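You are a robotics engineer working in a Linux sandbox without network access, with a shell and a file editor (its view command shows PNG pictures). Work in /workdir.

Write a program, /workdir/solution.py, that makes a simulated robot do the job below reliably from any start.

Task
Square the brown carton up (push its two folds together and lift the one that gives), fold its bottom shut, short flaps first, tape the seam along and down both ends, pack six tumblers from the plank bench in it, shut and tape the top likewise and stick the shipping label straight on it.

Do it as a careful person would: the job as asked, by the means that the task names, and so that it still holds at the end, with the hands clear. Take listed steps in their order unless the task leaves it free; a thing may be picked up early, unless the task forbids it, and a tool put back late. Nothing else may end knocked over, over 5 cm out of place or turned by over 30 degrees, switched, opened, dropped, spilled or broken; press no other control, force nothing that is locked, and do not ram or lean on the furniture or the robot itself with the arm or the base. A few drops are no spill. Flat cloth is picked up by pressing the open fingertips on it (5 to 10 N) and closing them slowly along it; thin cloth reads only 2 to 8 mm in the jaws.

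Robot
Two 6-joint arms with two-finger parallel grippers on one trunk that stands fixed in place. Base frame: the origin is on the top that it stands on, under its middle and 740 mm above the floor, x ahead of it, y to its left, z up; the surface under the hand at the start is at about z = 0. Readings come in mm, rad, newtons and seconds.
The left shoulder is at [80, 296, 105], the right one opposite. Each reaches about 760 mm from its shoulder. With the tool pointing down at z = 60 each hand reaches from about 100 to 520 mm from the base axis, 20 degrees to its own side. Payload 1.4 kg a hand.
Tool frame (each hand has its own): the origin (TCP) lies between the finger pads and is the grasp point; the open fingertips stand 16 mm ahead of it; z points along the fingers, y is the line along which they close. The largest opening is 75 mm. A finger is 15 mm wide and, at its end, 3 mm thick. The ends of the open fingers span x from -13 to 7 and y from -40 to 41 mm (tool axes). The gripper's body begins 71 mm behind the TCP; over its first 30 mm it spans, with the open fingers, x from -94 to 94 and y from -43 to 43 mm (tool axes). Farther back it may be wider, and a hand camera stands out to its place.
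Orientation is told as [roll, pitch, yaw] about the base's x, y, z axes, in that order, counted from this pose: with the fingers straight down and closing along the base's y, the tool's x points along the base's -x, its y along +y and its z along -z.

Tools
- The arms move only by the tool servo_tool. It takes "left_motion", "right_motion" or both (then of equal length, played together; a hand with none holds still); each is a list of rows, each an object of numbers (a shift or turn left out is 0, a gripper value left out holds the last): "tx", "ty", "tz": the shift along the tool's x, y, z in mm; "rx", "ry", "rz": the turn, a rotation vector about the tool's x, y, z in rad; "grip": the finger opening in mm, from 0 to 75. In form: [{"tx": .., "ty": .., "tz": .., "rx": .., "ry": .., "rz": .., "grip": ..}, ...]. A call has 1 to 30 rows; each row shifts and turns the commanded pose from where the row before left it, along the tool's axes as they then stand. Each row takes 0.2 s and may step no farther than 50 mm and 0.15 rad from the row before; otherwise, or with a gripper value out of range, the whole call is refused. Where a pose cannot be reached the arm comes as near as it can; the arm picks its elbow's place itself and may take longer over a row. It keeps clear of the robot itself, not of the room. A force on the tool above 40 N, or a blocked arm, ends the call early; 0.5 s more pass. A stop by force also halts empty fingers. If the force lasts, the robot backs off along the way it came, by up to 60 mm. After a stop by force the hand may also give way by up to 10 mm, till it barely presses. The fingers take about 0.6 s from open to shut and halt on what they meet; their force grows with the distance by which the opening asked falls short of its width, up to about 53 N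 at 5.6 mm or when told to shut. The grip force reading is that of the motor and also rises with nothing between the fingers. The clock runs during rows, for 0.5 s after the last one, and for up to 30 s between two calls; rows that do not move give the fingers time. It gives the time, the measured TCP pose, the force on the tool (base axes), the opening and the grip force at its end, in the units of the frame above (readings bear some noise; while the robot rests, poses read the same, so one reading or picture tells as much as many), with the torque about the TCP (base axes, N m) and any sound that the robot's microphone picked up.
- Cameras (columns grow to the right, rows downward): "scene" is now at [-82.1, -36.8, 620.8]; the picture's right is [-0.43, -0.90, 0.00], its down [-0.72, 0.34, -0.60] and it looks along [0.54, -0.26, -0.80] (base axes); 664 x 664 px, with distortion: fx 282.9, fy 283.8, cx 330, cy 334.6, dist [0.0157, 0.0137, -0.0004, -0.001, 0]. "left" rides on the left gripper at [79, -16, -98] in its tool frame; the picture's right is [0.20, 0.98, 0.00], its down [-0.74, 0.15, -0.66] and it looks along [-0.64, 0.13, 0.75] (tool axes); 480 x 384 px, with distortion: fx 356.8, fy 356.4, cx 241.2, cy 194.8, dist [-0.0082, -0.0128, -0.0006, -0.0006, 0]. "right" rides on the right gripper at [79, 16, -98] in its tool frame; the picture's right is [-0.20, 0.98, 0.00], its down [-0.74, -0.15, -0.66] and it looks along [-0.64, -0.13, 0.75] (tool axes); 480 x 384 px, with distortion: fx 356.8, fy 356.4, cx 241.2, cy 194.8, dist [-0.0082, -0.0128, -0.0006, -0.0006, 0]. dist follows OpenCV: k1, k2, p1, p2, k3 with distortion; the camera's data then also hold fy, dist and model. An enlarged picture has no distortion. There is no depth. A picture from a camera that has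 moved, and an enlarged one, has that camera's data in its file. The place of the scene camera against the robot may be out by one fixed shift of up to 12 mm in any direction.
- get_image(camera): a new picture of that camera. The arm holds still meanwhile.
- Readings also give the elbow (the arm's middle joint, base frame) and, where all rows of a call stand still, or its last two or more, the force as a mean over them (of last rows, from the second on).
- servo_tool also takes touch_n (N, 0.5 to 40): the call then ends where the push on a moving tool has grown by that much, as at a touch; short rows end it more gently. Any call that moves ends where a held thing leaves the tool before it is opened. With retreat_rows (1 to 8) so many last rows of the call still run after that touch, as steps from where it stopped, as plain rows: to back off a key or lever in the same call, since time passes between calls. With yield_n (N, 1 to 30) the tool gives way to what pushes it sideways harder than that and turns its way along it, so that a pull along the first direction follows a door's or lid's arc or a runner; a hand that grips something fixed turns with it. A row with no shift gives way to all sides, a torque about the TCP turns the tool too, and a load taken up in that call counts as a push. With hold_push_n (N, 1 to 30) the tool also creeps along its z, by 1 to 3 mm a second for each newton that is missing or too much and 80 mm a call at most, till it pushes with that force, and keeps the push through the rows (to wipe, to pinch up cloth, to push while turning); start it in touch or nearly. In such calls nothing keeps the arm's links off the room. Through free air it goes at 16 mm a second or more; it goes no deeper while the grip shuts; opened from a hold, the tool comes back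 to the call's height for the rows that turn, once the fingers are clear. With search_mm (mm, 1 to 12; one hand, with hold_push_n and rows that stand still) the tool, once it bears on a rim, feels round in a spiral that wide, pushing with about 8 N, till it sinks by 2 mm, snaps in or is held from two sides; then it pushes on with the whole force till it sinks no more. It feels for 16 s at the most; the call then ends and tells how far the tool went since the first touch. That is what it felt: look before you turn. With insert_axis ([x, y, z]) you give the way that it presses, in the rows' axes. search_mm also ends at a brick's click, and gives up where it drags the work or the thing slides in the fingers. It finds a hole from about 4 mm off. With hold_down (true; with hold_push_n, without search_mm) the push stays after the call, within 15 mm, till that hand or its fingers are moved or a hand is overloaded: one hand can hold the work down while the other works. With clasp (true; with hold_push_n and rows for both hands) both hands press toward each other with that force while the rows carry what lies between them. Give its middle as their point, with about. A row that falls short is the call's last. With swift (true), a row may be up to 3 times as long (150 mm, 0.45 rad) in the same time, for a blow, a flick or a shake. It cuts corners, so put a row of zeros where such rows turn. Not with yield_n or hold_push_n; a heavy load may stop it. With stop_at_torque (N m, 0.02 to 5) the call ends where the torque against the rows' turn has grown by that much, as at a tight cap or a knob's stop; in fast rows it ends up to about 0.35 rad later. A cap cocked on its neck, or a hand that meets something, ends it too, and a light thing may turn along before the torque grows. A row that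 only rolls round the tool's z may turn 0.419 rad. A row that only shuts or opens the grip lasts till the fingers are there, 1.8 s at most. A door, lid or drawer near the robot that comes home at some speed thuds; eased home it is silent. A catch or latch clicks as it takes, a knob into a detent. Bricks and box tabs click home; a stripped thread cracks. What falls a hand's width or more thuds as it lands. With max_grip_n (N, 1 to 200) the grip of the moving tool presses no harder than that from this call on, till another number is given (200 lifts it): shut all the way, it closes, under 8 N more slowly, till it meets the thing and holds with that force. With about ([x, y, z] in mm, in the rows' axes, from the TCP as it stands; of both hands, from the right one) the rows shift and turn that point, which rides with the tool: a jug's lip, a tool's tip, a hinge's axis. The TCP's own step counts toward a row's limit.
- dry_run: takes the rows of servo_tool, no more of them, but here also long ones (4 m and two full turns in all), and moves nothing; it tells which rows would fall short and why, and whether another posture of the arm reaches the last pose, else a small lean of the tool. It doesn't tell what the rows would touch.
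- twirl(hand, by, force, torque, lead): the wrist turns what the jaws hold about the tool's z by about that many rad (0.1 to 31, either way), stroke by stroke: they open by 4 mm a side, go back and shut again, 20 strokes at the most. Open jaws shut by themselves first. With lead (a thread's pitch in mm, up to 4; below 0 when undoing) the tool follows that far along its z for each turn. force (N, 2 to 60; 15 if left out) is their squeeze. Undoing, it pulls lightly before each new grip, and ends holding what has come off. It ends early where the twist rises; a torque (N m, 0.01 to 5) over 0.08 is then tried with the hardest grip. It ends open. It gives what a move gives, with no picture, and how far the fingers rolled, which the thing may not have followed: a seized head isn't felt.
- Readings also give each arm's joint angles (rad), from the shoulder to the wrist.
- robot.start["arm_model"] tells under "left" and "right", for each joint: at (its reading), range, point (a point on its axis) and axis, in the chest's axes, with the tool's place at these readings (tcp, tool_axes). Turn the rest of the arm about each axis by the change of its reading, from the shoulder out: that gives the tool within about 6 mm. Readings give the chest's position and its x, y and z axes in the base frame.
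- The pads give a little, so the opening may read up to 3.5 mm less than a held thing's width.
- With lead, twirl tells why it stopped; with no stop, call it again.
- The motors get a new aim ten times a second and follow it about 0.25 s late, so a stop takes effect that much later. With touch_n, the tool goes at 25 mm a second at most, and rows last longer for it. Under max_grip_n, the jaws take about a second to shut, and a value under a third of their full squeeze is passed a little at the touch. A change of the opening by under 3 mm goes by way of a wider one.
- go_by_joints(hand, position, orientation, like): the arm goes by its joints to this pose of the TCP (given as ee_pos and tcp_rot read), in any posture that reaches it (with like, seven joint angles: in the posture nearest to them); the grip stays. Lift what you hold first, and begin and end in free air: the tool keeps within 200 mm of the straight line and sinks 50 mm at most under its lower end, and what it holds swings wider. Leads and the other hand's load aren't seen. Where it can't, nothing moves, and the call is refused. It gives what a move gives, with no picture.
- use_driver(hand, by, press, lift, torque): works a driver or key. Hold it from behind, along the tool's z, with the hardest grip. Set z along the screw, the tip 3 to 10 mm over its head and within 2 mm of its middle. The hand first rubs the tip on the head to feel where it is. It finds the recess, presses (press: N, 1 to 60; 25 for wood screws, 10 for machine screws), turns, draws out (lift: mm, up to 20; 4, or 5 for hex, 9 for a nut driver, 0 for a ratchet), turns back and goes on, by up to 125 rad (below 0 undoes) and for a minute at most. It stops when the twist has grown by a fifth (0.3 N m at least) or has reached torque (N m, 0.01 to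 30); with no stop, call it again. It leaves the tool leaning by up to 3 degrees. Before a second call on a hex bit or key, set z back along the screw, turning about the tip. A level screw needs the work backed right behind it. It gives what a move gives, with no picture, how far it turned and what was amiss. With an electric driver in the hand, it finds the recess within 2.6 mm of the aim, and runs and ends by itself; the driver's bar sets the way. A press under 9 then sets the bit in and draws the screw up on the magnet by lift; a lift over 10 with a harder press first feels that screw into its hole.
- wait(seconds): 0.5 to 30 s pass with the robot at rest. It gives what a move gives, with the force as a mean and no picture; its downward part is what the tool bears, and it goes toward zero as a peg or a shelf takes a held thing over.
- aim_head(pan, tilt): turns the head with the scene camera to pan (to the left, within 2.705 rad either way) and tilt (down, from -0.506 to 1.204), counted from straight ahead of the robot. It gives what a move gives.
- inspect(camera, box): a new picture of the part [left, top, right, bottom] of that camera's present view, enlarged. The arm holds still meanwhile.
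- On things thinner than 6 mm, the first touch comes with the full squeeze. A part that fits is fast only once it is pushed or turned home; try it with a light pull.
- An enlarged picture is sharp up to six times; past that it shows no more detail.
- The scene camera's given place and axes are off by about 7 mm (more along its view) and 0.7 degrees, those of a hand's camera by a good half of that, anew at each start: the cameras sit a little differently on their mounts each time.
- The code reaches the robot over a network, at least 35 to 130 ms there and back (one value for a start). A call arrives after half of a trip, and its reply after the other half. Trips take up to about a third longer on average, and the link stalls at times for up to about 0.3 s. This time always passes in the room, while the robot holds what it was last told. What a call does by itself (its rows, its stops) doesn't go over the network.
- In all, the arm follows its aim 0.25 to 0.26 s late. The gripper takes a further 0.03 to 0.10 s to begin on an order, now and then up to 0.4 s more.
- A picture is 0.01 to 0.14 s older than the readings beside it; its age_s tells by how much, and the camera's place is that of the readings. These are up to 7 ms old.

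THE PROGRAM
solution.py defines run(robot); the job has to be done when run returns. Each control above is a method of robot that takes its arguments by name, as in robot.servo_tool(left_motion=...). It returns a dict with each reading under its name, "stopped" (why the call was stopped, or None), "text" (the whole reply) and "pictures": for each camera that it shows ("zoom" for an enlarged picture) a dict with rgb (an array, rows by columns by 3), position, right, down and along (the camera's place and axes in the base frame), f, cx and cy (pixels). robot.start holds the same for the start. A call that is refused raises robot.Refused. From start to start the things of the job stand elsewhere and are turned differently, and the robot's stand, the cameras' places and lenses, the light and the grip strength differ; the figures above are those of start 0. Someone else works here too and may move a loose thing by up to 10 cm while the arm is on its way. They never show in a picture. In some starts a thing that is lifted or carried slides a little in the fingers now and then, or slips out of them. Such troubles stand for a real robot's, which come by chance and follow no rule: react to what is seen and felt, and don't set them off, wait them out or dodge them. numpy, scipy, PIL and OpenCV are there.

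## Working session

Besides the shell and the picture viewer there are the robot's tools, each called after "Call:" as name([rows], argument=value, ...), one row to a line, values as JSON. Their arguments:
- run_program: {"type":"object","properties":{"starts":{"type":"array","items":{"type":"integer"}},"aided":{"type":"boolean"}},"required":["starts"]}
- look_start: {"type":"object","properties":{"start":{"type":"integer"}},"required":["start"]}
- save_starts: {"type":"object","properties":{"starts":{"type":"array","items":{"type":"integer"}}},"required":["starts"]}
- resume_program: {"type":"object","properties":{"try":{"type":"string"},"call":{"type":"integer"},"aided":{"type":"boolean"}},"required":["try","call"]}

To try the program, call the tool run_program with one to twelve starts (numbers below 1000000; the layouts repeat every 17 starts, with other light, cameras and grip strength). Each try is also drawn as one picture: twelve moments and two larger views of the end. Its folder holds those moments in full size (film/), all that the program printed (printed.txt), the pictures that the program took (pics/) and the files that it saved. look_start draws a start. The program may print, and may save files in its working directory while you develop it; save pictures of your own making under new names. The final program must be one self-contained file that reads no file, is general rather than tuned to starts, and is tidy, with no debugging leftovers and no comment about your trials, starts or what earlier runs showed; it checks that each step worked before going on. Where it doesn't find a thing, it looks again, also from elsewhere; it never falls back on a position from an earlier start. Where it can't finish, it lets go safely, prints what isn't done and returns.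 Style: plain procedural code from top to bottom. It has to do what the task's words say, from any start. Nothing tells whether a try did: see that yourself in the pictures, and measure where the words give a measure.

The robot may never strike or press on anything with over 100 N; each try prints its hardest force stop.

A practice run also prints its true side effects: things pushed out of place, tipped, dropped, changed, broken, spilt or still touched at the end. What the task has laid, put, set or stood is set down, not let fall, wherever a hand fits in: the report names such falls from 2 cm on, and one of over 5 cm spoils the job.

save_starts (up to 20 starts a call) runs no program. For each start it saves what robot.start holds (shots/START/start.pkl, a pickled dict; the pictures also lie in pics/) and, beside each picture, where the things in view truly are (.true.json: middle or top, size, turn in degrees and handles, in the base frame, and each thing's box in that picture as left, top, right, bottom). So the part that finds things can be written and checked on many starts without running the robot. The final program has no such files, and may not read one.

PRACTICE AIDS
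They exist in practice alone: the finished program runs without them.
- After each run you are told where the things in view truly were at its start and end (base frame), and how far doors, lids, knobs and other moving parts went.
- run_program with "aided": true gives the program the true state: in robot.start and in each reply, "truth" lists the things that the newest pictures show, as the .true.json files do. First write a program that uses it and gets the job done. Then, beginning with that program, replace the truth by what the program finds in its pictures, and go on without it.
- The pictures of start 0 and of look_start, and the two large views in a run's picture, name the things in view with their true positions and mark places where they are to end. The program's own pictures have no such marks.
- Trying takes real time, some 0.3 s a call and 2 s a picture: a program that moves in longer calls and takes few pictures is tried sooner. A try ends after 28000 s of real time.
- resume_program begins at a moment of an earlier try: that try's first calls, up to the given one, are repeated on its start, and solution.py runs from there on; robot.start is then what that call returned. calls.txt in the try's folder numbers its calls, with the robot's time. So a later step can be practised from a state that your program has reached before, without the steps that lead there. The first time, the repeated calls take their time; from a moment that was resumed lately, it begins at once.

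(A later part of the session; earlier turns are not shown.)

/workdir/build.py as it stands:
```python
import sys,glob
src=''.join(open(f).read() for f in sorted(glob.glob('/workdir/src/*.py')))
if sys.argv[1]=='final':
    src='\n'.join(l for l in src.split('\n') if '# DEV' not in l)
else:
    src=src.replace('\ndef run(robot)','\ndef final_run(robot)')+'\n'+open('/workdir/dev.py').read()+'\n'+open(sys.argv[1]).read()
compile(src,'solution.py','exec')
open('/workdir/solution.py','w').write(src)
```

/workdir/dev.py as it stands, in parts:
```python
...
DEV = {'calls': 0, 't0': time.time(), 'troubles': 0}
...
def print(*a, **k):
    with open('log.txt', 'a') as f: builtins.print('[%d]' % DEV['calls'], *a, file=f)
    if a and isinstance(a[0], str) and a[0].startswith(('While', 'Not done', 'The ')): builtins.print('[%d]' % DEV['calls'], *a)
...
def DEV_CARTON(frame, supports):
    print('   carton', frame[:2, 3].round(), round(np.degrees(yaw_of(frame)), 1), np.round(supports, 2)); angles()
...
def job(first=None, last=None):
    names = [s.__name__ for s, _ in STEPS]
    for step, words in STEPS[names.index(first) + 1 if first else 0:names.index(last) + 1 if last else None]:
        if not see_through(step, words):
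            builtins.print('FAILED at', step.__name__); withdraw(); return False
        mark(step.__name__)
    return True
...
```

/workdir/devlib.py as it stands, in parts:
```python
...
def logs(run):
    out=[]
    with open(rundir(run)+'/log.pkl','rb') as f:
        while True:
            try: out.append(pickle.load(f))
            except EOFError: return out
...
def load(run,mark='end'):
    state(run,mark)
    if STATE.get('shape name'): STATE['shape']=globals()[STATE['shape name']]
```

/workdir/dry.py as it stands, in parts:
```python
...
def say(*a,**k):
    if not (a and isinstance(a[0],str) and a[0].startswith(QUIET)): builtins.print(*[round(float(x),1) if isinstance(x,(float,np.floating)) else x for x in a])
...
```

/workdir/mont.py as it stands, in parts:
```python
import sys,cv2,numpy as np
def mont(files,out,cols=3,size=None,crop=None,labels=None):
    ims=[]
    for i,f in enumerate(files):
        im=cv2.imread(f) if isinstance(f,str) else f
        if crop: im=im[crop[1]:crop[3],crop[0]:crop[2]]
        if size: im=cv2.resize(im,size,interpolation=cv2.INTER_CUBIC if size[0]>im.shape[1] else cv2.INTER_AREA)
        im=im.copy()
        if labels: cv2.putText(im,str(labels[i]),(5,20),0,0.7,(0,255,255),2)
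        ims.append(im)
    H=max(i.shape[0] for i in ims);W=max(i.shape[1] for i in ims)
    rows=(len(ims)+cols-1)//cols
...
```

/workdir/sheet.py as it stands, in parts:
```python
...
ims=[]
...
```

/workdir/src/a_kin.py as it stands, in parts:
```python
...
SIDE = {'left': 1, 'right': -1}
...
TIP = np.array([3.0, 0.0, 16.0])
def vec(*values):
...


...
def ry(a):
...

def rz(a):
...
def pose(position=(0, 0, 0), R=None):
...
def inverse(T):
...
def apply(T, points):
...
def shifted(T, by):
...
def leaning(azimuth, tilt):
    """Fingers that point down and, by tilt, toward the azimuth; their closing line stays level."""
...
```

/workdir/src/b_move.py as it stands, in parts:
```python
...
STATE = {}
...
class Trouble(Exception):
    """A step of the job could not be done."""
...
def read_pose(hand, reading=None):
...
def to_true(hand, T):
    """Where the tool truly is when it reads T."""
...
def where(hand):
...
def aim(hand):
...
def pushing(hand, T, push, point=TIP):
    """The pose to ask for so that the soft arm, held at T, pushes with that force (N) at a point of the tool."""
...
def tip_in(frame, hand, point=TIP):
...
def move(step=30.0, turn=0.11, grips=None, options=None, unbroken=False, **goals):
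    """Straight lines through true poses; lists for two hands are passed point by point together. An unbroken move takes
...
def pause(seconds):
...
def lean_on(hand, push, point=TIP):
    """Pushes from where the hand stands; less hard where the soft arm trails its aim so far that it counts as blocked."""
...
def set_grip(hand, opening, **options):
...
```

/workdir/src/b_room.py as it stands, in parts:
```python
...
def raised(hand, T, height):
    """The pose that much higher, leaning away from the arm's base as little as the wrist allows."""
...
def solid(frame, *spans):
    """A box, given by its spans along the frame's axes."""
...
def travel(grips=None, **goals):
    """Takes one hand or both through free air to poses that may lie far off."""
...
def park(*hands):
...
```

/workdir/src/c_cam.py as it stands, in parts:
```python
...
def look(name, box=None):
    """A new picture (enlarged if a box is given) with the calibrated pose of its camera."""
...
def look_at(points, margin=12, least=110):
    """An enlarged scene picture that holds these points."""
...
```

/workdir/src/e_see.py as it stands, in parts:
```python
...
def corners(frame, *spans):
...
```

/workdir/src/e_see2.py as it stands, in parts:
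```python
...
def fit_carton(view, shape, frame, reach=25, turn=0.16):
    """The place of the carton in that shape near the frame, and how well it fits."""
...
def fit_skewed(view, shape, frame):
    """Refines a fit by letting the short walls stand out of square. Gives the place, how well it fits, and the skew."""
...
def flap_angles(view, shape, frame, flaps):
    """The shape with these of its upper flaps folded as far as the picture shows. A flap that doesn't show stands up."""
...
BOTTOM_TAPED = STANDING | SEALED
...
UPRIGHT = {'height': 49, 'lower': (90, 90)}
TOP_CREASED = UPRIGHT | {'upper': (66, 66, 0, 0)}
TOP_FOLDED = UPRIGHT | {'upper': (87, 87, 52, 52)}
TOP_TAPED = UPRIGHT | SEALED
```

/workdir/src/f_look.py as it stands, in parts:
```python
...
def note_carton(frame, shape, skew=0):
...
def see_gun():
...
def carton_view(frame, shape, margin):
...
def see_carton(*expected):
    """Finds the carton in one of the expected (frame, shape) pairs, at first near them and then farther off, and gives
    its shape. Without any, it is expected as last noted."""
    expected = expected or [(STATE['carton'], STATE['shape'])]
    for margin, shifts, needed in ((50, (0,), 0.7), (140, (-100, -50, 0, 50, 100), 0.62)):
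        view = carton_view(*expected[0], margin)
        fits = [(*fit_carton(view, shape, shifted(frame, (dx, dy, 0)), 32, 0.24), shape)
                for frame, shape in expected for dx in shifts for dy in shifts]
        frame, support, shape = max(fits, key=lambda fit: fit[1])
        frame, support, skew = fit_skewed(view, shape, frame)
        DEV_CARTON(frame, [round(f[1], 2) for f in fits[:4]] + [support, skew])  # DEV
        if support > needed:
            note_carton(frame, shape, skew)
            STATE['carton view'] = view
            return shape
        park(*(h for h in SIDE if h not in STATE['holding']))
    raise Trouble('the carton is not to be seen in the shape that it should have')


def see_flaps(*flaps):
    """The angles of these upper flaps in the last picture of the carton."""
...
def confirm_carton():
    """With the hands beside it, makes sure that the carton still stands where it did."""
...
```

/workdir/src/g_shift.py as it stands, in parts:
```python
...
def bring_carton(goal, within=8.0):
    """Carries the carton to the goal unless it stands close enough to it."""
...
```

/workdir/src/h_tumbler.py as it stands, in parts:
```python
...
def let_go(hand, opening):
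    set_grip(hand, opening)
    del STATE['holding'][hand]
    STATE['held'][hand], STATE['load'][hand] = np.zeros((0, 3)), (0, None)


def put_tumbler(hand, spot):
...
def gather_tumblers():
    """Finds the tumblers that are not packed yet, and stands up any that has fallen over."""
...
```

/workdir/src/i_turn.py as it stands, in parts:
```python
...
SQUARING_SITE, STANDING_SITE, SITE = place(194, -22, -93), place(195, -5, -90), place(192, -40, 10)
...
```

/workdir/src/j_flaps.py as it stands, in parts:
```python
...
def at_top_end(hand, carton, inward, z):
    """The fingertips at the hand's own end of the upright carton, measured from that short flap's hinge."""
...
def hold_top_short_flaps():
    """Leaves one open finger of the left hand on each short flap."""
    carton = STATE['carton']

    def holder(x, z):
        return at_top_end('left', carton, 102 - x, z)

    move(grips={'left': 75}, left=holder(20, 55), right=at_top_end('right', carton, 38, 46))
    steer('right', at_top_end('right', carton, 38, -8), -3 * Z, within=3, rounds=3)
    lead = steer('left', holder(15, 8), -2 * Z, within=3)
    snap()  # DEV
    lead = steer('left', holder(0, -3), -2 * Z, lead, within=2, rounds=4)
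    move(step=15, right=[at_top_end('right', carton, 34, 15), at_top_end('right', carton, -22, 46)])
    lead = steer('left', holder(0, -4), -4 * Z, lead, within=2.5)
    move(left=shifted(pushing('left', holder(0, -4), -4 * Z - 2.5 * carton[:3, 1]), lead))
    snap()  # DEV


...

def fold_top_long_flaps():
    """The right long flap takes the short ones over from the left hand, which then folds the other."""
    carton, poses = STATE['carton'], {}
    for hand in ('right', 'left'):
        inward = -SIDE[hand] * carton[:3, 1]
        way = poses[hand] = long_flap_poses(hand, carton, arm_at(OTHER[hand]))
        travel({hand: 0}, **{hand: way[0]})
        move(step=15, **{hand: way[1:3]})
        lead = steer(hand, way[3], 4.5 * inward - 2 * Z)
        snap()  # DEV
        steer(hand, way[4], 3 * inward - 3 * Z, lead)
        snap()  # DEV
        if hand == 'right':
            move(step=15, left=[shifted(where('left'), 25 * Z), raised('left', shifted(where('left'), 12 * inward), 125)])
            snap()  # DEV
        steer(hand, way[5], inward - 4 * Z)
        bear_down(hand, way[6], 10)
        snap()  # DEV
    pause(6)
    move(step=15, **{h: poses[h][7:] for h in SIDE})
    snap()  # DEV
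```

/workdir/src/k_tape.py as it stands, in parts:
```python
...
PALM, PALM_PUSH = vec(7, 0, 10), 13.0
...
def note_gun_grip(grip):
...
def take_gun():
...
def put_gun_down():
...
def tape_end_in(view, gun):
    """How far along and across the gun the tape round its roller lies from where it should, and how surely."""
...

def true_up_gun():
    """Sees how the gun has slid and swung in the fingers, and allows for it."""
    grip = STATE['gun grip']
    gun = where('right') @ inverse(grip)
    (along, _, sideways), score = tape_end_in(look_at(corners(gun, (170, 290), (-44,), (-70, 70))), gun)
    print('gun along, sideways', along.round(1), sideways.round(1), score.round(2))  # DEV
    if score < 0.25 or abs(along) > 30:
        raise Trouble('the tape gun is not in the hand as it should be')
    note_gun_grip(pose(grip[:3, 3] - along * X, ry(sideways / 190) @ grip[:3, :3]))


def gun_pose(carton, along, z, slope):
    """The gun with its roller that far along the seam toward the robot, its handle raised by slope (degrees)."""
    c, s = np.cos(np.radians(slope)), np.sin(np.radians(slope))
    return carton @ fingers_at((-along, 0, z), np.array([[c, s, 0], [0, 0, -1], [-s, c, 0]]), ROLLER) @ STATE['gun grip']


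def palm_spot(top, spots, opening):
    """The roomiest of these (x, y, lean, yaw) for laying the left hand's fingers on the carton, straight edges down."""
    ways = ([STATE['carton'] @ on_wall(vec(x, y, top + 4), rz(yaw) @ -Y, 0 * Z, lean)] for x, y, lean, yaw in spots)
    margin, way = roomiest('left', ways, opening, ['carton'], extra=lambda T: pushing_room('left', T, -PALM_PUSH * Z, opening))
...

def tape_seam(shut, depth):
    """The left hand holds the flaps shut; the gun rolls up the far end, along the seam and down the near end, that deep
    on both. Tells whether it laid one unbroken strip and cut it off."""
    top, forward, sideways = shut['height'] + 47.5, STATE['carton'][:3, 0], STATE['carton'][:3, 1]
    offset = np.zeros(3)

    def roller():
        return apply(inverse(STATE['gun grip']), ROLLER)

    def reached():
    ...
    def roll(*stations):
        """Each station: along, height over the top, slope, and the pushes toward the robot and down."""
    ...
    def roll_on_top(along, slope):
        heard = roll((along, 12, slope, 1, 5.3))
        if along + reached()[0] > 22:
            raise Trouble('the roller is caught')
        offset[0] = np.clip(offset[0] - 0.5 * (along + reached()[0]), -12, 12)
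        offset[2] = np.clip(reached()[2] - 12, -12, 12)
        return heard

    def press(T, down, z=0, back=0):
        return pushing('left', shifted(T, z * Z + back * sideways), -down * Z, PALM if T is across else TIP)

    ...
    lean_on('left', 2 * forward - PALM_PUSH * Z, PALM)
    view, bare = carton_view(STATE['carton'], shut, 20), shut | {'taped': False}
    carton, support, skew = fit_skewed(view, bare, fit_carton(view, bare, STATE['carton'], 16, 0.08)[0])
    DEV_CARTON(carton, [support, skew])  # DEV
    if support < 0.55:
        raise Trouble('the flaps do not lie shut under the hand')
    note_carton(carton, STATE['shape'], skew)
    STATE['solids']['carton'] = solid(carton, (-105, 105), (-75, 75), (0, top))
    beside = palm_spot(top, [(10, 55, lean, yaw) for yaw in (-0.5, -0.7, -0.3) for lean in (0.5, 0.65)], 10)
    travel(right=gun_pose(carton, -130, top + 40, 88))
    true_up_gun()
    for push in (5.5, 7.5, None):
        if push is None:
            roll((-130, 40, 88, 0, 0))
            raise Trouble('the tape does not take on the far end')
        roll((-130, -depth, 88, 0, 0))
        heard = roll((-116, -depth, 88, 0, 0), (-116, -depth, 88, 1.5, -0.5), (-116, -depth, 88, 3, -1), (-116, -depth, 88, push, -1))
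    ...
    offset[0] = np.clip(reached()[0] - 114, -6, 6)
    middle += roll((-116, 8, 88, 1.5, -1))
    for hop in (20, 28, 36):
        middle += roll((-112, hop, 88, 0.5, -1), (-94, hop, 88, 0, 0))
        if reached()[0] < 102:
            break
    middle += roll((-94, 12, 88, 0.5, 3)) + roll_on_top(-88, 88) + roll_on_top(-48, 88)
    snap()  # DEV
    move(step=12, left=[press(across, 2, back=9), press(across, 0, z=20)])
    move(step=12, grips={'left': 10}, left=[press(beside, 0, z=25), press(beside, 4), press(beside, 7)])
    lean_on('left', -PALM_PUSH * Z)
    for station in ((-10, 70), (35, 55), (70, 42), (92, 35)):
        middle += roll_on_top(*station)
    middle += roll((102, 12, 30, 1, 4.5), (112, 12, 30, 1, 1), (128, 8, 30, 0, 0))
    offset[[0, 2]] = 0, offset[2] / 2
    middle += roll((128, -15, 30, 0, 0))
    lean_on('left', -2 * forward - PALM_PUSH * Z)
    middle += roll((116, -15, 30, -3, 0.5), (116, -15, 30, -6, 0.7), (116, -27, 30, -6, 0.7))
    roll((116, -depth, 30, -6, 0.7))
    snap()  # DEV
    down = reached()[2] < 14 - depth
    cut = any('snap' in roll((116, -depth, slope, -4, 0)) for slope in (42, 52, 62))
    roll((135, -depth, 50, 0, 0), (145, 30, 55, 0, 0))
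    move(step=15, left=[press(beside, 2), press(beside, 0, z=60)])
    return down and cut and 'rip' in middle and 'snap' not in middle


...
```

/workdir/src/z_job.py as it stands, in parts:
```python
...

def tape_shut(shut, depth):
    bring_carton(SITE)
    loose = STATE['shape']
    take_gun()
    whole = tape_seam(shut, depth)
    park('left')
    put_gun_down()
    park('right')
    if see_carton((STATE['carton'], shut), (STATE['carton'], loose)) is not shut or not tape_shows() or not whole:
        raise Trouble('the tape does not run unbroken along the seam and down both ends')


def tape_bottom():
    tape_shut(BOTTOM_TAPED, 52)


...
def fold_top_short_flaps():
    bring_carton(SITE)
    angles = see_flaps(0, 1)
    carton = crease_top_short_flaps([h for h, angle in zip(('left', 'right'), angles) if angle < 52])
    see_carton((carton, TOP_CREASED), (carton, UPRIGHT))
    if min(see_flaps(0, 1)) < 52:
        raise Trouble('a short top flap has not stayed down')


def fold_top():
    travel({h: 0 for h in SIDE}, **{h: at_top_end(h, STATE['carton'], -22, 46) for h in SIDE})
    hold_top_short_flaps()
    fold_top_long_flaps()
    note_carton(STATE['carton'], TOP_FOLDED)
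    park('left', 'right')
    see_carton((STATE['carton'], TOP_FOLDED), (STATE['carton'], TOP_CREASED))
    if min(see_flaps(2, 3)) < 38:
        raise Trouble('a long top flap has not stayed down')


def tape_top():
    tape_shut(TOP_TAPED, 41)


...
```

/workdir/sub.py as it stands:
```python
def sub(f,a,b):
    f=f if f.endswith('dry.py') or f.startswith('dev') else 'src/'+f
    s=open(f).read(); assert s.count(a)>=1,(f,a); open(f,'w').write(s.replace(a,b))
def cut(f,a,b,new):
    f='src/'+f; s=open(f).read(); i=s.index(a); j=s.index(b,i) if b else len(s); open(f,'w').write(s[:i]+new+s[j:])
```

```bash
cd /workdir && cat > t.py <<'E'
from sub import sub, cut
cut('k_tape.py',"    def press(T, down, z=0, back=0):","    beside = palm_spot(",'''    def press(down, z=0):
        return pushing('left', shifted(beside, z * Z), -down * Z)

    across = hold_flaps_shut(top)
    view, bare = carton_view(STATE['carton'], shut, 20), shut | {'taped': False}
    carton, support, skew = fit_skewed(view, bare, fit_carton(view, bare, STATE['carton'], 16, 0.08)[0])
    DEV_CARTON(carton, [support, skew])  # DEV
    if support < 0.55:
        raise Trouble('the carton does not stand shut under the hand')
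    note_carton(carton, STATE['shape'], skew)
    STATE['solids']['carton'] = solid(carton, (-105, 105), (-75, 75), (0, top))
''')
sub('k_tape.py',"""left=[press(across, 2, back=9), press(across, 0, z=20)])
    move(step=12, grips={'left': 10}, left=[press(beside, 0, z=25), press(beside, 4), press(beside, 7)])""",
"""left=[pushing('left', across, -2 * Z, PALM), shifted(across, 20 * Z - 9 * sideways)])
    move(step=12, grips={'left': 10}, left=[press(0, 25), press(4), press(7)])""")
sub('k_tape.py',"left=[press(beside, 2), press(beside, 0, z=60)])","left=[press(2), press(0, 60)])")
sub('k_tape.py',"def tape_seam(",'''def hold_flaps_shut(top):
    """Lays the open left fingers across the seam, and gives that pose. The near finger comes down last, since its tip
    would butt against the edge of the right flap."""
    def press(down, z, back, roll):
        T = shifted(across, z * Z + back * sideways) @ pose(far_tip, rz(-roll)) @ pose(-far_tip)
        return pushing('left', T, -down * Z, PALM)

    forward, sideways, far_tip = STATE['carton'][:3, 0], STATE['carton'][:3, 1], vec(7, 25, 16)
    for y in (-22, -31, -16):
        across = palm_spot(top, [(-44, y, 0.1 if top > 130 else 0.17, -0.4)], 50)
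        travel({'left': 50}, left=press(0, 75, 0, 0.3))
        confirm_carton()
        move(step=10, left=[press(*station) for station in (
            (1, 45, 0, 0.3), (1, 22, 7, 0.3), (1, 10, 9, 0.3), (4, 0, 9, 0.3), (7, 0, 9, 0.25), (7, 0, 9, 0))])
        print('   palm at', tip_in(STATE['carton'], 'left').round() - top * Z)  # DEV
        lean_on('left', 2 * forward - PALM_PUSH * Z, PALM)
        print('   palm at', tip_in(STATE['carton'], 'left').round() - top * Z)  # DEV
        if apply(where('left'), TIP)[2] < top + 12:
            return shifted(across, 9 * sideways)
        move(step=12, left=[where('left'), press(0, 75, 0, 0.3)])
    raise Trouble('the flaps do not go down under the hand')


def tape_seam(''')
sub('h_tumbler.py',"""    set_grip(hand, opening)
    del STATE['holding'][hand]
    STATE['held'][hand], STATE['load'][hand] = np.zeros((0, 3)), (0, None)
""","""    del STATE['holding'][hand]
    STATE['held'][hand], STATE['load'][hand] = np.zeros((0, 3)), (0, None)
    set_grip(hand, opening)
""")
sub('f_look.py',"""        DEV_CARTON(frame, [round(f[1], 2) for f in fits[:4]]""","""        if support <= needed and len(shifts) > 1 and 'upper' in shape and 'taped' not in shape:
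            frame, support = fit_carton(view, flap_angles(view, shape | {'skew': skew}, frame, (2, 3, 0, 1)), frame, 8, 0)
        DEV_CARTON(frame, [round(f[1], 2) for f in fits[:4]]""")
sub('z_job.py',"    angles = see_flaps(0, 1)\n","    angles = (0, 0) if STATE['shape'] is UPRIGHT else see_flaps(0, 1)\n")
cut('z_job.py',"def fold_top():","    note_carton(STATE['carton'], TOP_FOLDED)","""def fold_top():
    bring_carton(SITE, 14)
    uncovered = STATE['shape'] is TOP_CREASED
    if uncovered:
        hold_top_short_flaps()
    fold_top_long_flaps(uncovered)
""")
sub('j_flaps.py',"    move(grips={'left': 75}, left=holder(20, 55)","    travel({h: 0 for h in SIDE}, **{h: at_top_end(h, carton, -22, 46) for h in SIDE})\n    move(grips={'left': 75}, left=holder(20, 55)")
sub('j_flaps.py','''def fold_top_long_flaps():
    """The right long flap takes the short ones over from the left hand, which then folds the other."""''','''def fold_top_long_flaps(holding):
    """The right long flap goes first and takes the short ones over, if the left hand is holding them."""''')
sub('j_flaps.py',"        if hand == 'right':\n            move(step=15, left=[shifted(where","        if hand == 'right' and holding:\n            move(step=15, left=[shifted(where")
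sub('z_job.py',"""def tape_shut(shut, depth):
    bring_carton(SITE)
""","""def tape_shut(shut, depth, fold_again):
    if STATE['shape'] is not shut and min(see_flaps(2, 3)) < 46:
        fold_again()
    bring_carton(SITE)
""")
sub('z_job.py',"tape_shut(BOTTOM_TAPED, 52)","tape_shut(BOTTOM_TAPED, 52, fold_bottom_long_flaps)")
sub('z_job.py',"tape_shut(TOP_TAPED, 41)","tape_shut(TOP_TAPED, 41, fold_top)")
E
python3 t.py; for d in runs/09[2356]_*; do grep -B8 "MARK fold_top_short" $d/log.txt | grep "carton \[" | tail -1 | cut -c7-45; done | tr '\n' ';'
```

```text
   carton [190. -34.] 10.6 [0.82 0.65 0;   carton [193. -36.] 9.7 [0.82 0.65 0.;   carton [194. -35.] 9.7 [0.76 0.59 0.;   carton [192. -33.] 11.3 [0.82 0.66 0;   carton [190. -37.] 10.3 [0.8  0.61 0;   carton [191. -37.] 12.0 [0.85 0.73 0;   carton [186. -38.] 8.7 [0.75 0.64 0.;   carton [191. -35.] 11.0 [0.84 0.64 0;   carton [185. -39.] 10.8 [0.83 0.63 0;   carton [189. -39.] 10.1 [0.8  0.63 0;   carton [191. -34.] 10.8 [0.81 0.62 0;   carton [185. -38.] 11.1 [0.86 0.66 0;   carton [190. -35.] 10.3 [0.79 0.63 0;   carton [188. -31.] 10.3 [0.85 0.64 0;   carton [189. -36.] 9.4 [0.8  0.61 0.;   carton [190. -35.] 8.4 [0.82 0.63 0.;
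```

```bash
cd /workdir && cat > t.py <<'E'
from sub import sub, cut
cut('k_tape.py',"def true_up_gun():","def gun_pose(",'''def true_up_gun():
    """Sees how the upright gun has slid and swung in the fingers, and allows for it. If it has swung far, they ease
    their grip more and more, till its weight has drawn it straight."""
    grip = STATE['gun grip']
    for eased in (None, 28, 18, 12, 8):
        if eased:
            set_grip('right', 0, max_grip_n=eased)
            pause(1)
            set_grip('right', 0, max_grip_n=200)
        gun = where('right') @ inverse(grip)
        (along, _, sideways), score = tape_end_in(look_at(corners(gun, (170, 290), (-44,), (-70, 70))), gun)
        print('gun along, sideways', along.round(1), sideways.round(1), score.round(2))  # DEV
        if score > 0.25 and abs(along) > 30:
            break
        if score > 0.25 and abs(sideways) < 35:
            return note_gun_grip(pose(grip[:3, 3] - along * X, ry(sideways / 190) @ grip[:3, :3]))
    raise Trouble('the tape gun is not in the hand as it should be')


''')
sub('k_tape.py',"""> 22:
            raise Trouble('the roller is caught')""","""> 22:
            roll((-reached()[0], 45, slope, 0, 0), (-200, 45, 88, 0, 0))  # tears the tape off while the carton is held
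            raise Trouble('the roller is caught')""")
E
python3 t.py; cat e_gun.py; cat > e.py <<'E'
def experiment(robot):
    job(None,'survey'); gather_tumblers()
    take_gun()
    for k,top in enumerate((164,97)):
        travel(right=raised('right',pose((330,-330,150),leaning(0,0)@rz(0)),130))
        set_grip('right',0,max_grip_n=(7,14)[k]); pause(1.5); set_grip('right',0,max_grip_n=200)
        look('scene'); look('right')
        travel(right=gun_pose(SITE,-130,top+40,88)); look('scene')
        try: true_up_gun()
        except Trouble as e: print(e)
        look('scene')
        move(right=gun_pose(SITE,-200,top+45,88))
    put_gun_down(); park('right'); see_gun()
E
python3 build.py e.py
```

```text
def tt(): look('scene'); print('   truth', [(t['centre'],t.get('tilt')) for t in truth('tumbler')])
def experiment(robot):
    DEV['halt']=4
    job(None,'survey'); gather_tumblers()
    if base_distance('right',apply(STATE['gun'],ROLL))>600:
        job('survey','make_room'); fetch_carton()
        for k in range(2):
            see_through(draw_gun_near,'draw')
            see_through(return_gun,'back')
        return
    for k in range(4):
        opts=[(tumbler_grasp('left',s,0,n),n) for n,s in STATE['tumblers'].items()]
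        (m,grasp),name=max(opts,key=lambda o:o[0][0])
        try:
            take_tumbler('left',name,grasp)
            sp=sorted(free_spots(name,[]),key=lambda s:-min(110,min(solid_distance(s+5*Z,b) for b in STATE['solids'].values()))+abs(base_distance('left',s)-330)/5)[0]
            out=np.arctan2(sp[1]-300,sp[0]-60)
            travel(left=pose(sp+100*Z,leaning(out+(0,1.0,-1.0,0.5,-0.5)[k],0.9) if k<3 else leaning(out,0.3)@rx(0.9*(-1)**k)))
            let_go('left',68); pause(1.5); STATE['missed']=True; note_tumbler(name,sp); park('left'); tt()
        except Trouble as e: print('While',e); withdraw()
        see_through(gather_tumblers,'gather'); tt()
```

Call:
run_program(starts=[43,1], aided=true)

```text
start 43: the program ran to its end; ended at 193 s after 150 calls; force stops 0; side effects: none; picture: runs/097_start43/film.png
truly, at the start (base frame, mm): tumbler middle [189.0, 83.0, 29.0], turned -100.0 degrees; brown carton inside top [94.0, -78.0, 74.0], turned -91.0 degrees; tumbler middle [343.0, -130.0, 29.0], turned -110.0 degrees; tumbler middle [199.0, 161.0, 29.0], turned -60.0 degrees; tumbler middle [369.0, 267.0, 29.0], turned -89.0 degrees; tumbler middle [278.0, 168.0, 29.0], turned -63.0 degrees; tumbler middle [208.0, 301.0, 29.0], turned -79.0 degrees; shipping label middle [312.0, 22.0, 75.0], turned -81.0 degrees; carton leaflet middle [588.0, -196.0, 133.0], turned -88.0 degrees; brown carton back top flap middle [213.0, -220.0, 11.0], turned to 0.0 degrees (shut 90.0, open 0.0); red tape gun middle [194.0, -430.0, 29.0], turned 0.0 degrees; label feeder middle [344.0, 26.0, 38.0], turned -81.0 degrees; brown carton back wall middle [132.0, -219.0, 11.0], turned to 178.0 degrees (shut 90.0, open 0.0); brown carton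 front top flap middle [215.0, -80.0, 2.0], turned to 0.0 degrees (shut 90.0, open 0.0); brown carton left top flap middle [212.0, -50.0, 8.0], turned to 0.0 degrees (shut 90.0, open 0.0); brown carton back bottom flap middle [51.0, -218.0, 11.0], turned to 0.0 degrees (shut 90.0, open 0.0)
truly, at the end (base frame, mm): brown carton middle [134.0, -79.0, 2.0], turned -91.0 degrees; tumbler middle [189.0, 83.0, 29.0], turned -100.0 degrees; brown carton inside top [94.0, -78.0, 74.0], turned -91.0 degrees; tumbler middle [343.0, -130.0, 29.0], turned -110.0 degrees; tumbler middle [199.0, 161.0, 29.0], turned -60.0 degrees; tumbler middle [369.0, 267.0, 29.0], turned -89.0 degrees; tumbler middle [278.0, 168.0, 29.0], turned -63.0 degrees; tumbler middle [208.0, 301.0, 29.0], turned -79.0 degrees; shipping label middle [312.0, 22.0, 75.0], turned -81.0 degrees
truly, parts that move: brown carton back top flap turns from 90 (shut) to 0 (open) degrees: 0 at the start, 0 to 0 on the way, 0 at the end; brown carton back wall turns from 90 (shut) to 0 (open) degrees: 178 at the start, 178 to 178 on the way, 178 at the end; brown carton front top flap turns from 90 (shut) to 0 (open) degrees: 0 at the start, 0 to 0 on the way, 0 at the end; brown carton left top flap turns from 90 (shut) to 0 (open) degrees: 0 at the start, 0 to 0 on the way, 0 at the end; brown carton back bottom flap turns from 90 (shut) to 0 (open) degrees: 0 at the start, 0 to 0 on the way, 0 at the end; brown carton left wall turns from 90 (shut) to 0 (open) degrees: 2 at the start, 2 to 2 on the way, 2 at the end; brown carton left bottom flap turns from 90 (shut) to 0 (open) degrees: 0 at the start, 0 to 0 on the way, 0 at the end; brown carton front bottom flap turns from 90 (shut) to 0 (open) degrees: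 0 at the start, 0 to 0 on the way, 0 at the end
calls 150 clock 192 real 217

start 1: the program ran to its end; ended at 178 s after 144 calls; force stops 0; side effects: none; picture: runs/097_start1/film.png
truly, at the start (base frame, mm): tumbler middle [195.0, 112.0, 29.0], turned -94.0 degrees; brown carton inside top [70.0, -47.0, 74.0], turned -88.0 degrees; tumbler middle [309.0, 158.0, 29.0], turned -108.0 degrees; tumbler middle [353.0, -70.0, 29.0], turned 85.0 degrees; tumbler middle [124.0, 98.0, 29.0], turned -89.0 degrees; tumbler middle [308.0, 283.0, 29.0], turned -96.0 degrees; tumbler middle [228.0, 220.0, 29.0], turned -58.0 degrees; shipping label middle [432.0, 66.0, 75.0], turned -114.0 degrees; red tape gun middle [258.0, -422.0, 29.0], turned 5.0 degrees; carton leaflet middle [606.0, -262.0, 133.0], turned -86.0 degrees; brown carton back top flap middle [196.0, -183.0, 11.0], turned to 0.0 degrees (shut 90.0, open 0.0); label feeder middle [462.0, 52.0, 38.0], turned -114.0 degrees; brown carton back wall middle [115.0, -186.0, 11.0], turned to 178.0 degrees (shut 90.0, open 0.0); brown carton front top flap middle [191.0, -43.0, 2.0], turned to 0.0 degrees (shut 90.0, open 0.0); brown carton left top flap middle [186.0, -13.0, 8.0], turned to 0.0 degrees (shut 90.0, open 0.0); brown carton back bottom flap middle [33.0, -189.0, 11.0], turned to 0.0 degrees (shut 90.0, open 0.0)
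truly, at the end (base frame, mm): brown carton middle [109.0, -46.0, 2.0], turned -88.0 degrees; tumbler middle [195.0, 112.0, 29.0], turned -94.0 degrees; brown carton inside top [70.0, -47.0, 74.0], turned -88.0 degrees; tumbler middle [309.0, 158.0, 29.0], turned -108.0 degrees; tumbler middle [353.0, -70.0, 29.0], turned 85.0 degrees; tumbler middle [124.0, 98.0, 29.0], turned -89.0 degrees; tumbler middle [308.0, 283.0, 29.0], turned -96.0 degrees; tumbler middle [228.0, 220.0, 29.0], turned -58.0 degrees; shipping label middle [432.0, 66.0, 75.0], turned -114.0 degrees
truly, parts that move: brown carton back top flap turns from 90 (shut) to 0 (open) degrees: 0 at the start, 0 to 0 on the way, 0 at the end; brown carton back wall turns from 90 (shut) to 0 (open) degrees: 178 at the start, 178 to 178 on the way, 178 at the end; brown carton front top flap turns from 90 (shut) to 0 (open) degrees: 0 at the start, 0 to 0 on the way, 0 at the end; brown carton left top flap turns from 90 (shut) to 0 (open) degrees: 0 at the start, 0 to 0 on the way, 0 at the end; brown carton back bottom flap turns from 90 (shut) to 0 (open) degrees: 0 at the start, 0 to 0 on the way, 0 at the end; brown carton left wall turns from 90 (shut) to 0 (open) degrees: 2 at the start, 2 to 2 on the way, 2 at the end; brown carton left bottom flap turns from 90 (shut) to 0 (open) degrees: 0 at the start, 0 to 0 on the way, 0 at the end; brown carton front bottom flap turns from 90 (shut) to 0 (open) degrees: 0 at the start, 0 to 0 on the way, 0 at the end
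calls 144 clock 177 real 207
```

```bash
cd /workdir && for s in 43 1; do sed -n '/confirm gun/,$p' runs/097_start$s/log.txt | cut -c1-140; done; ls runs/097_start43/views | grep png | sort -n | tail -24 | tr '\n' ' '
```

```text
[79] confirm gun 1.0 [-4.2  1.3  0. ] 0.8
[93] gun along, sideways -7.2 0.2 -0.04
[97] gun along, sideways -7.2 0.2 -0.04
[101] gun along, sideways -7.2 0.2 -0.04
[105] gun along, sideways -7.2 0.2 -0.04
[109] gun along, sideways 6.4 -37.4 0.47
[109] the tape gun is not in the hand as it should be
[120] gun along, sideways -7.2 0.2 -0.04
[124] gun along, sideways -7.2 0.2 -0.04
[128] gun along, sideways -7.2 0.2 -0.04
[132] gun along, sideways -44.3 -62.5 0.1
[136] gun along, sideways 8.6 -42.5 0.43
[136] the tape gun is not in the hand as it should be
[150] gun [ 127.13 -473.3 ] -4.0 0.64 [ 218. -462.] []
[150] MARK end clock 191.9 real 217 cpu 20
[72] confirm gun 1.0 [1.5 0.9 0. ] 1.2
[86] gun along, sideways -7.2 0.2 -0.04
[90] gun along, sideways -7.2 0.2 -0.04
[94] gun along, sideways -7.2 0.2 -0.04
[98] gun along, sideways -7.2 0.2 -0.04
[102] gun along, sideways -0.1 -56.7 0.38
[102] the tape gun is not in the hand as it should be
[113] gun along, sideways -7.2 0.2 -0.04
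[117] gun along, sideways -7.2 0.2 -0.04
[121] gun along, sideways -7.2 0.2 -0.04
[125] gun along, sideways -7.2 0.2 -0.04
[129] gun along, sideways 5.4 -53.5 0.38
[129] the tape gun is not in the hand as it should be
[137]    STOP ["right hand out of reach, approached as far as the arm can: row 5 (row 5: the arm would meet the robot's body; short by 3.0 m
[138]    STOP ["right hand out of reach, approached as far as the arm can: row 1 (row 1: the arm would meet the robot's body; short by 4.0 m
[144] gun [ 187.88 -448.35] 3.9 0.85 [ 276. -424.] []
[144] MARK end clock 177.4 real 207 cpu 18
070.png 076.png 077.png 079.png 089.png 090.png 092.png 093.png 097.png 101.png 105.png 109.png 110.png 116.png 117.png 119.png 120.png 124.png 128.png 132.png 136.png 137.png 149.png 150.png 
```

```bash
cd /workdir && python3 sheet.py 097_start43 89,90,92,105,109,110 3 400
```

```text
6 pictures
```

View /workdir/v/a.png

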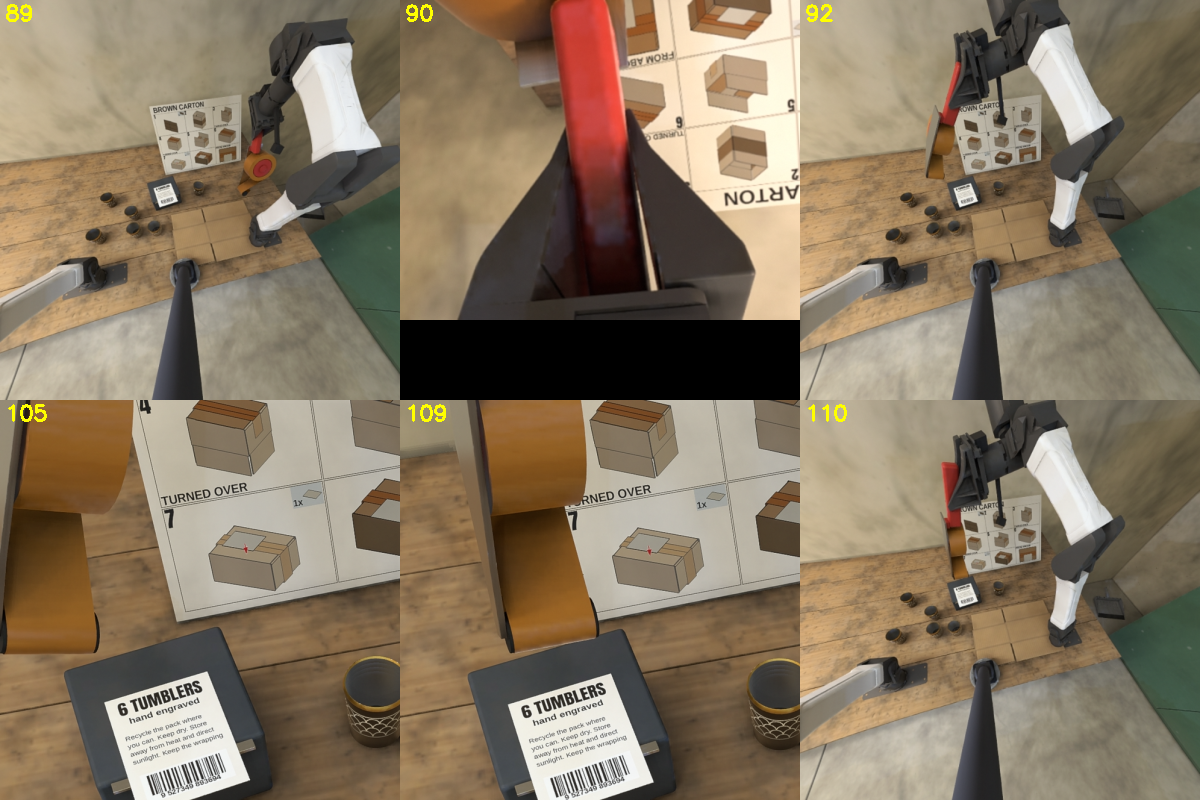

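```bash
cd /workdir && cat > t.py <<'E'
from sub import sub, cut
cut('k_tape.py',"def true_up_gun():","def gun_pose(",'''def let_gun_hang():
    """Eases the grip till the gun's weight has drawn it straight. The hand leans by the angle that friction still holds."""
    upright = aim('right')
    move(right=upright @ pose(R=ry(-0.2)))
    for force in (28, 18, 12, 8):
        set_grip('right', 0, max_grip_n=force)
        pause(1)
    set_grip('right', 0, max_grip_n=200)
    move(right=upright)


def true_up_gun():
    """Sees how the upright gun has slid and swung in the fingers, and allows for it."""
    grip = STATE['gun grip']
    for tried in range(3):
        if tried:
            let_gun_hang()
        gun = where('right') @ inverse(grip)
        (along, _, sideways), score = tape_end_in(look_at(corners(gun, (170, 290), (-44,), (-70, 70))), gun)
        print('gun along, sideways', along.round(1), sideways.round(1), score.round(2))  # DEV
        if score > 0.25 and abs(sideways) < 35:
            note_gun_grip(pose(grip[:3, 3] - along * X, ry(sideways / 190) @ grip[:3, :3]))
            if abs(along) < 30:
                return
            break
    raise Trouble('the tape gun is not in the hand as it should be')


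''')
E
python3 t.py; python3 build.py e.py;  (./mc 200 201 202 203 209 210 >/dev/null 2>&1 &)
```

```text
(no output)
```

Call:
run_program(starts=[1], aided=true)

```text
start 1: the program ran to its end; ended at 203 s after 160 calls; force stops 0; side effects: none; picture: runs/098_start1/film.png
truly, at the start (base frame, mm): tumbler middle [195.0, 112.0, 29.0], turned -94.0 degrees; brown carton inside top [70.0, -47.0, 74.0], turned -88.0 degrees; tumbler middle [309.0, 158.0, 29.0], turned -108.0 degrees; tumbler middle [353.0, -70.0, 29.0], turned 85.0 degrees; tumbler middle [124.0, 98.0, 29.0], turned -89.0 degrees; tumbler middle [308.0, 283.0, 29.0], turned -96.0 degrees; tumbler middle [228.0, 220.0, 29.0], turned -58.0 degrees; shipping label middle [432.0, 66.0, 75.0], turned -114.0 degrees; red tape gun middle [258.0, -422.0, 29.0], turned 5.0 degrees; carton leaflet middle [606.0, -262.0, 133.0], turned -86.0 degrees; brown carton back top flap middle [196.0, -183.0, 11.0], turned to 0.0 degrees (shut 90.0, open 0.0); label feeder middle [462.0, 52.0, 38.0], turned -114.0 degrees; brown carton back wall middle [115.0, -186.0, 11.0], turned to 178.0 degrees (shut 90.0, open 0.0); brown carton front top flap middle [191.0, -43.0, 2.0], turned to 0.0 degrees (shut 90.0, open 0.0); brown carton left top flap middle [186.0, -13.0, 8.0], turned to 0.0 degrees (shut 90.0, open 0.0); brown carton back bottom flap middle [33.0, -189.0, 11.0], turned to 0.0 degrees (shut 90.0, open 0.0)
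truly, at the end (base frame, mm): brown carton middle [109.0, -46.0, 2.0], turned -88.0 degrees; tumbler middle [195.0, 112.0, 29.0], turned -94.0 degrees; brown carton inside top [70.0, -47.0, 74.0], turned -88.0 degrees; tumbler middle [309.0, 158.0, 29.0], turned -108.0 degrees; tumbler middle [353.0, -70.0, 29.0], turned 85.0 degrees; tumbler middle [124.0, 98.0, 29.0], turned -89.0 degrees; tumbler middle [308.0, 283.0, 29.0], turned -96.0 degrees; tumbler middle [228.0, 220.0, 29.0], turned -58.0 degrees; shipping label middle [432.0, 66.0, 75.0], turned -114.0 degrees
truly, parts that move: brown carton back top flap turns from 90 (shut) to 0 (open) degrees: 0 at the start, 0 to 0 on the way, 0 at the end; brown carton back wall turns from 90 (shut) to 0 (open) degrees: 178 at the start, 178 to 178 on the way, 178 at the end; brown carton front top flap turns from 90 (shut) to 0 (open) degrees: 0 at the start, 0 to 0 on the way, 0 at the end; brown carton left top flap turns from 90 (shut) to 0 (open) degrees: 0 at the start, 0 to 0 on the way, 0 at the end; brown carton back bottom flap turns from 90 (shut) to 0 (open) degrees: 0 at the start, 0 to 0 on the way, 0 at the end; brown carton left wall turns from 90 (shut) to 0 (open) degrees: 2 at the start, 2 to 2 on the way, 2 at the end; brown carton left bottom flap turns from 90 (shut) to 0 (open) degrees: 0 at the start, 0 to 0 on the way, 0 at the end; brown carton front bottom flap turns from 90 (shut) to 0 (open) degrees: 0 at the start, 0 to 0 on the way, 0 at the end
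calls 160 clock 202 real 229
```

```bash
cd /workdir && sed -n '/confirm gun/,$p' runs/098_start1/log.txt | cut -c1-140; for n in 200 201 202 203 209 210; do grep -E "TROUBLE|Error|== tape|== return_feeder" /tmp/mc/$n.txt | cut -c1-150 | tr '\n' ';'; echo; done
```

```text
[72] confirm gun 1.0 [1.1 1.4 0. ] 1.1
[86] gun along, sideways -7.2 0.2 -0.04
[98] gun along, sideways -3.0 -66.0 0.39
[110] gun along, sideways -3.1 -58.7 0.38
[110] the tape gun is not in the hand as it should be
[121] gun along, sideways -7.2 0.2 -0.04
[133] gun along, sideways -0.2 -61.8 0.39
[145] gun along, sideways 1.3 -57.1 0.38
[145] the tape gun is not in the hand as it should be
[154]    STOP ["right hand out of reach, approached as far as the arm can: row 1 (row 1: the arm would meet the robot's body; short by 3.0 m
[160] gun [ 183.57 -452.35] 4.4 0.91 [ 272. -427.] []
[160] MARK end clock 202.5 real 229 cpu 19
== tape_bottom cpu 2 sim 162 roll_on_top.r.body=-1;== tape_top cpu 1 sim 131 roll_on_top.r.body=-1;== return_feeder cpu 0 sim 0 ;
== tape_bottom cpu 1 sim 120 ;== tape_top cpu 1 sim 135 roll_on_top.r.body=2;== return_feeder cpu 0 sim 0 ;
== tape_bottom cpu 2 sim 149 ;== tape_top cpu 2 sim 145 ;== return_feeder cpu 1 sim 15 ;
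== tape_bottom cpu 2 sim 146 roll_on_top.r.body=-2;== tape_top cpu 1 sim 115 ;== return_feeder cpu 0 sim 0 ;
== tape_bottom cpu 1 sim 120 ;== tape_top cpu 1 sim 118 roll_on_top.r.body=-2;== return_feeder cpu 1 sim 16 ;
== tape_bottom cpu 1 sim 121 ;== tape_top cpu 1 sim 119 roll_on_top.r.body=-3;== return_feeder cpu 2 sim 35 ;
```

```bash
cd /workdir && cat > t.py <<'E'
from devlib import *
load('098_start1')
for n,cmd,r in logs('098_start1'):
    if 82<=n<=111:
        T=to_true('right',read_pose('right',r))@inverse(STATE['gun grip'])
        print(n,'gun x axis',T[:3,0].round(2),r['right_finger_gap'],r['right_grip_force'],np.round(r['right_torque'],2))
E
python3 t.py; python3 sheet.py 098_start1 85,98,110,111 4 380
```

```text
84 gun x axis [ 0.01 -0.02 -1.  ] 21.6 56.6 [-0.26  0.   -0.09]
87 gun x axis [-0.03  0.19 -0.98] 21.6 56.6 [-0.26  0.12 -0.1 ]
88 gun x axis [-0.03  0.19 -0.98] 21.7 30.3 [-0.25  0.1  -0.03]
90 gun x axis [-0.03  0.19 -0.98] 21.7 17.2 [-0.24  0.03 -0.04]
92 gun x axis [-0.03  0.19 -0.98] 22.2 12.0 [-0.21  0.04 -0.09]
94 gun x axis [-0.03  0.19 -0.98] 22.2 12.0 [-0.21  0.06 -0.03]
96 gun x axis [-0.03  0.19 -0.98] 21.6 56.7 [-0.16  0.07 -0.02]
97 gun x axis [ 0.01 -0.   -1.  ] 21.6 56.6 [-0.04  0.06  0.08]
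99 gun x axis [-0.02  0.19 -0.98] 21.6 56.7 [-0.22  0.09 -0.12]
100 gun x axis [-0.03  0.19 -0.98] 21.7 29.6 [-0.18  0.08 -0.05]
102 gun x axis [-0.03  0.19 -0.98] 21.7 17.8 [-0.18  0.05 -0.09]
104 gun x axis [-0.03  0.19 -0.98] 21.6 12.1 [-0.2   0.08 -0.06]
106 gun x axis [-0.03  0.19 -0.98] 21.6 12.1 [-0.17  0.06 -0.06]
108 gun x axis [-0.04  0.19 -0.98] 22.0 56.8 [-0.16  0.06 -0.04]
109 gun x axis [ 0. -0. -1.] 22.0 57.2 [-0.09  0.07  0.07]
4 pictures
```

View /workdir/v/a.png

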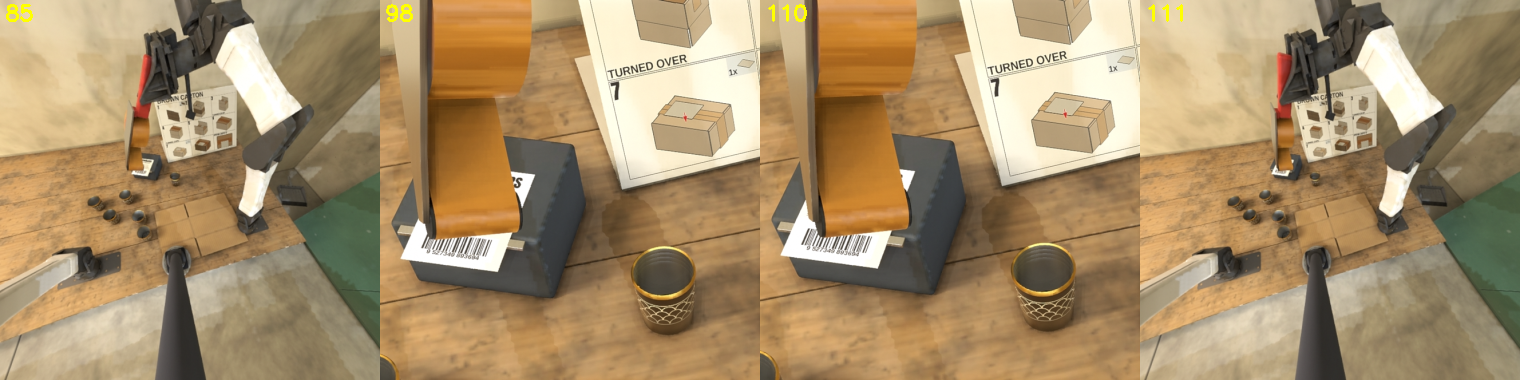

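```bash
cd /workdir && cat > t.py <<'E'
from sub import sub, cut
sub('k_tape.py',"pose(R=ry(-0.2))","pose(R=ry(-0.45))")
sub('k_tape.py',"(28, 18, 12, 8)","(28, 18, 12)")
E
python3 t.py; cat > e.py <<'E'
def experiment(robot):
    DEV['halt']=4
    if abs(robot.start['right_ee_pos'][0]-pickle.load(open('/workdir/shots/1/start.pkl','rb'))['right_ee_pos'][0])<0.3 and abs(robot.start['left_ee_pos'][1]-pickle.load(open('/workdir/shots/1/start.pkl','rb'))['left_ee_pos'][1])<0.3:
        global true_up_gun
        real=true_up_gun
        def true_up_gun():
            T=aim('right'); say('provoked swing')
            travel(right=raised('right',pose((330,-330,150),leaning(0,0)@rz(0)),130))
            set_grip('right',0,max_grip_n=8); pause(1.5); set_grip('right',0,max_grip_n=200)
            travel(right=shifted(T,60*Z)); move(right=T); real()
    job()
E
python3 build.py e.py
```

```text
(no output)
```

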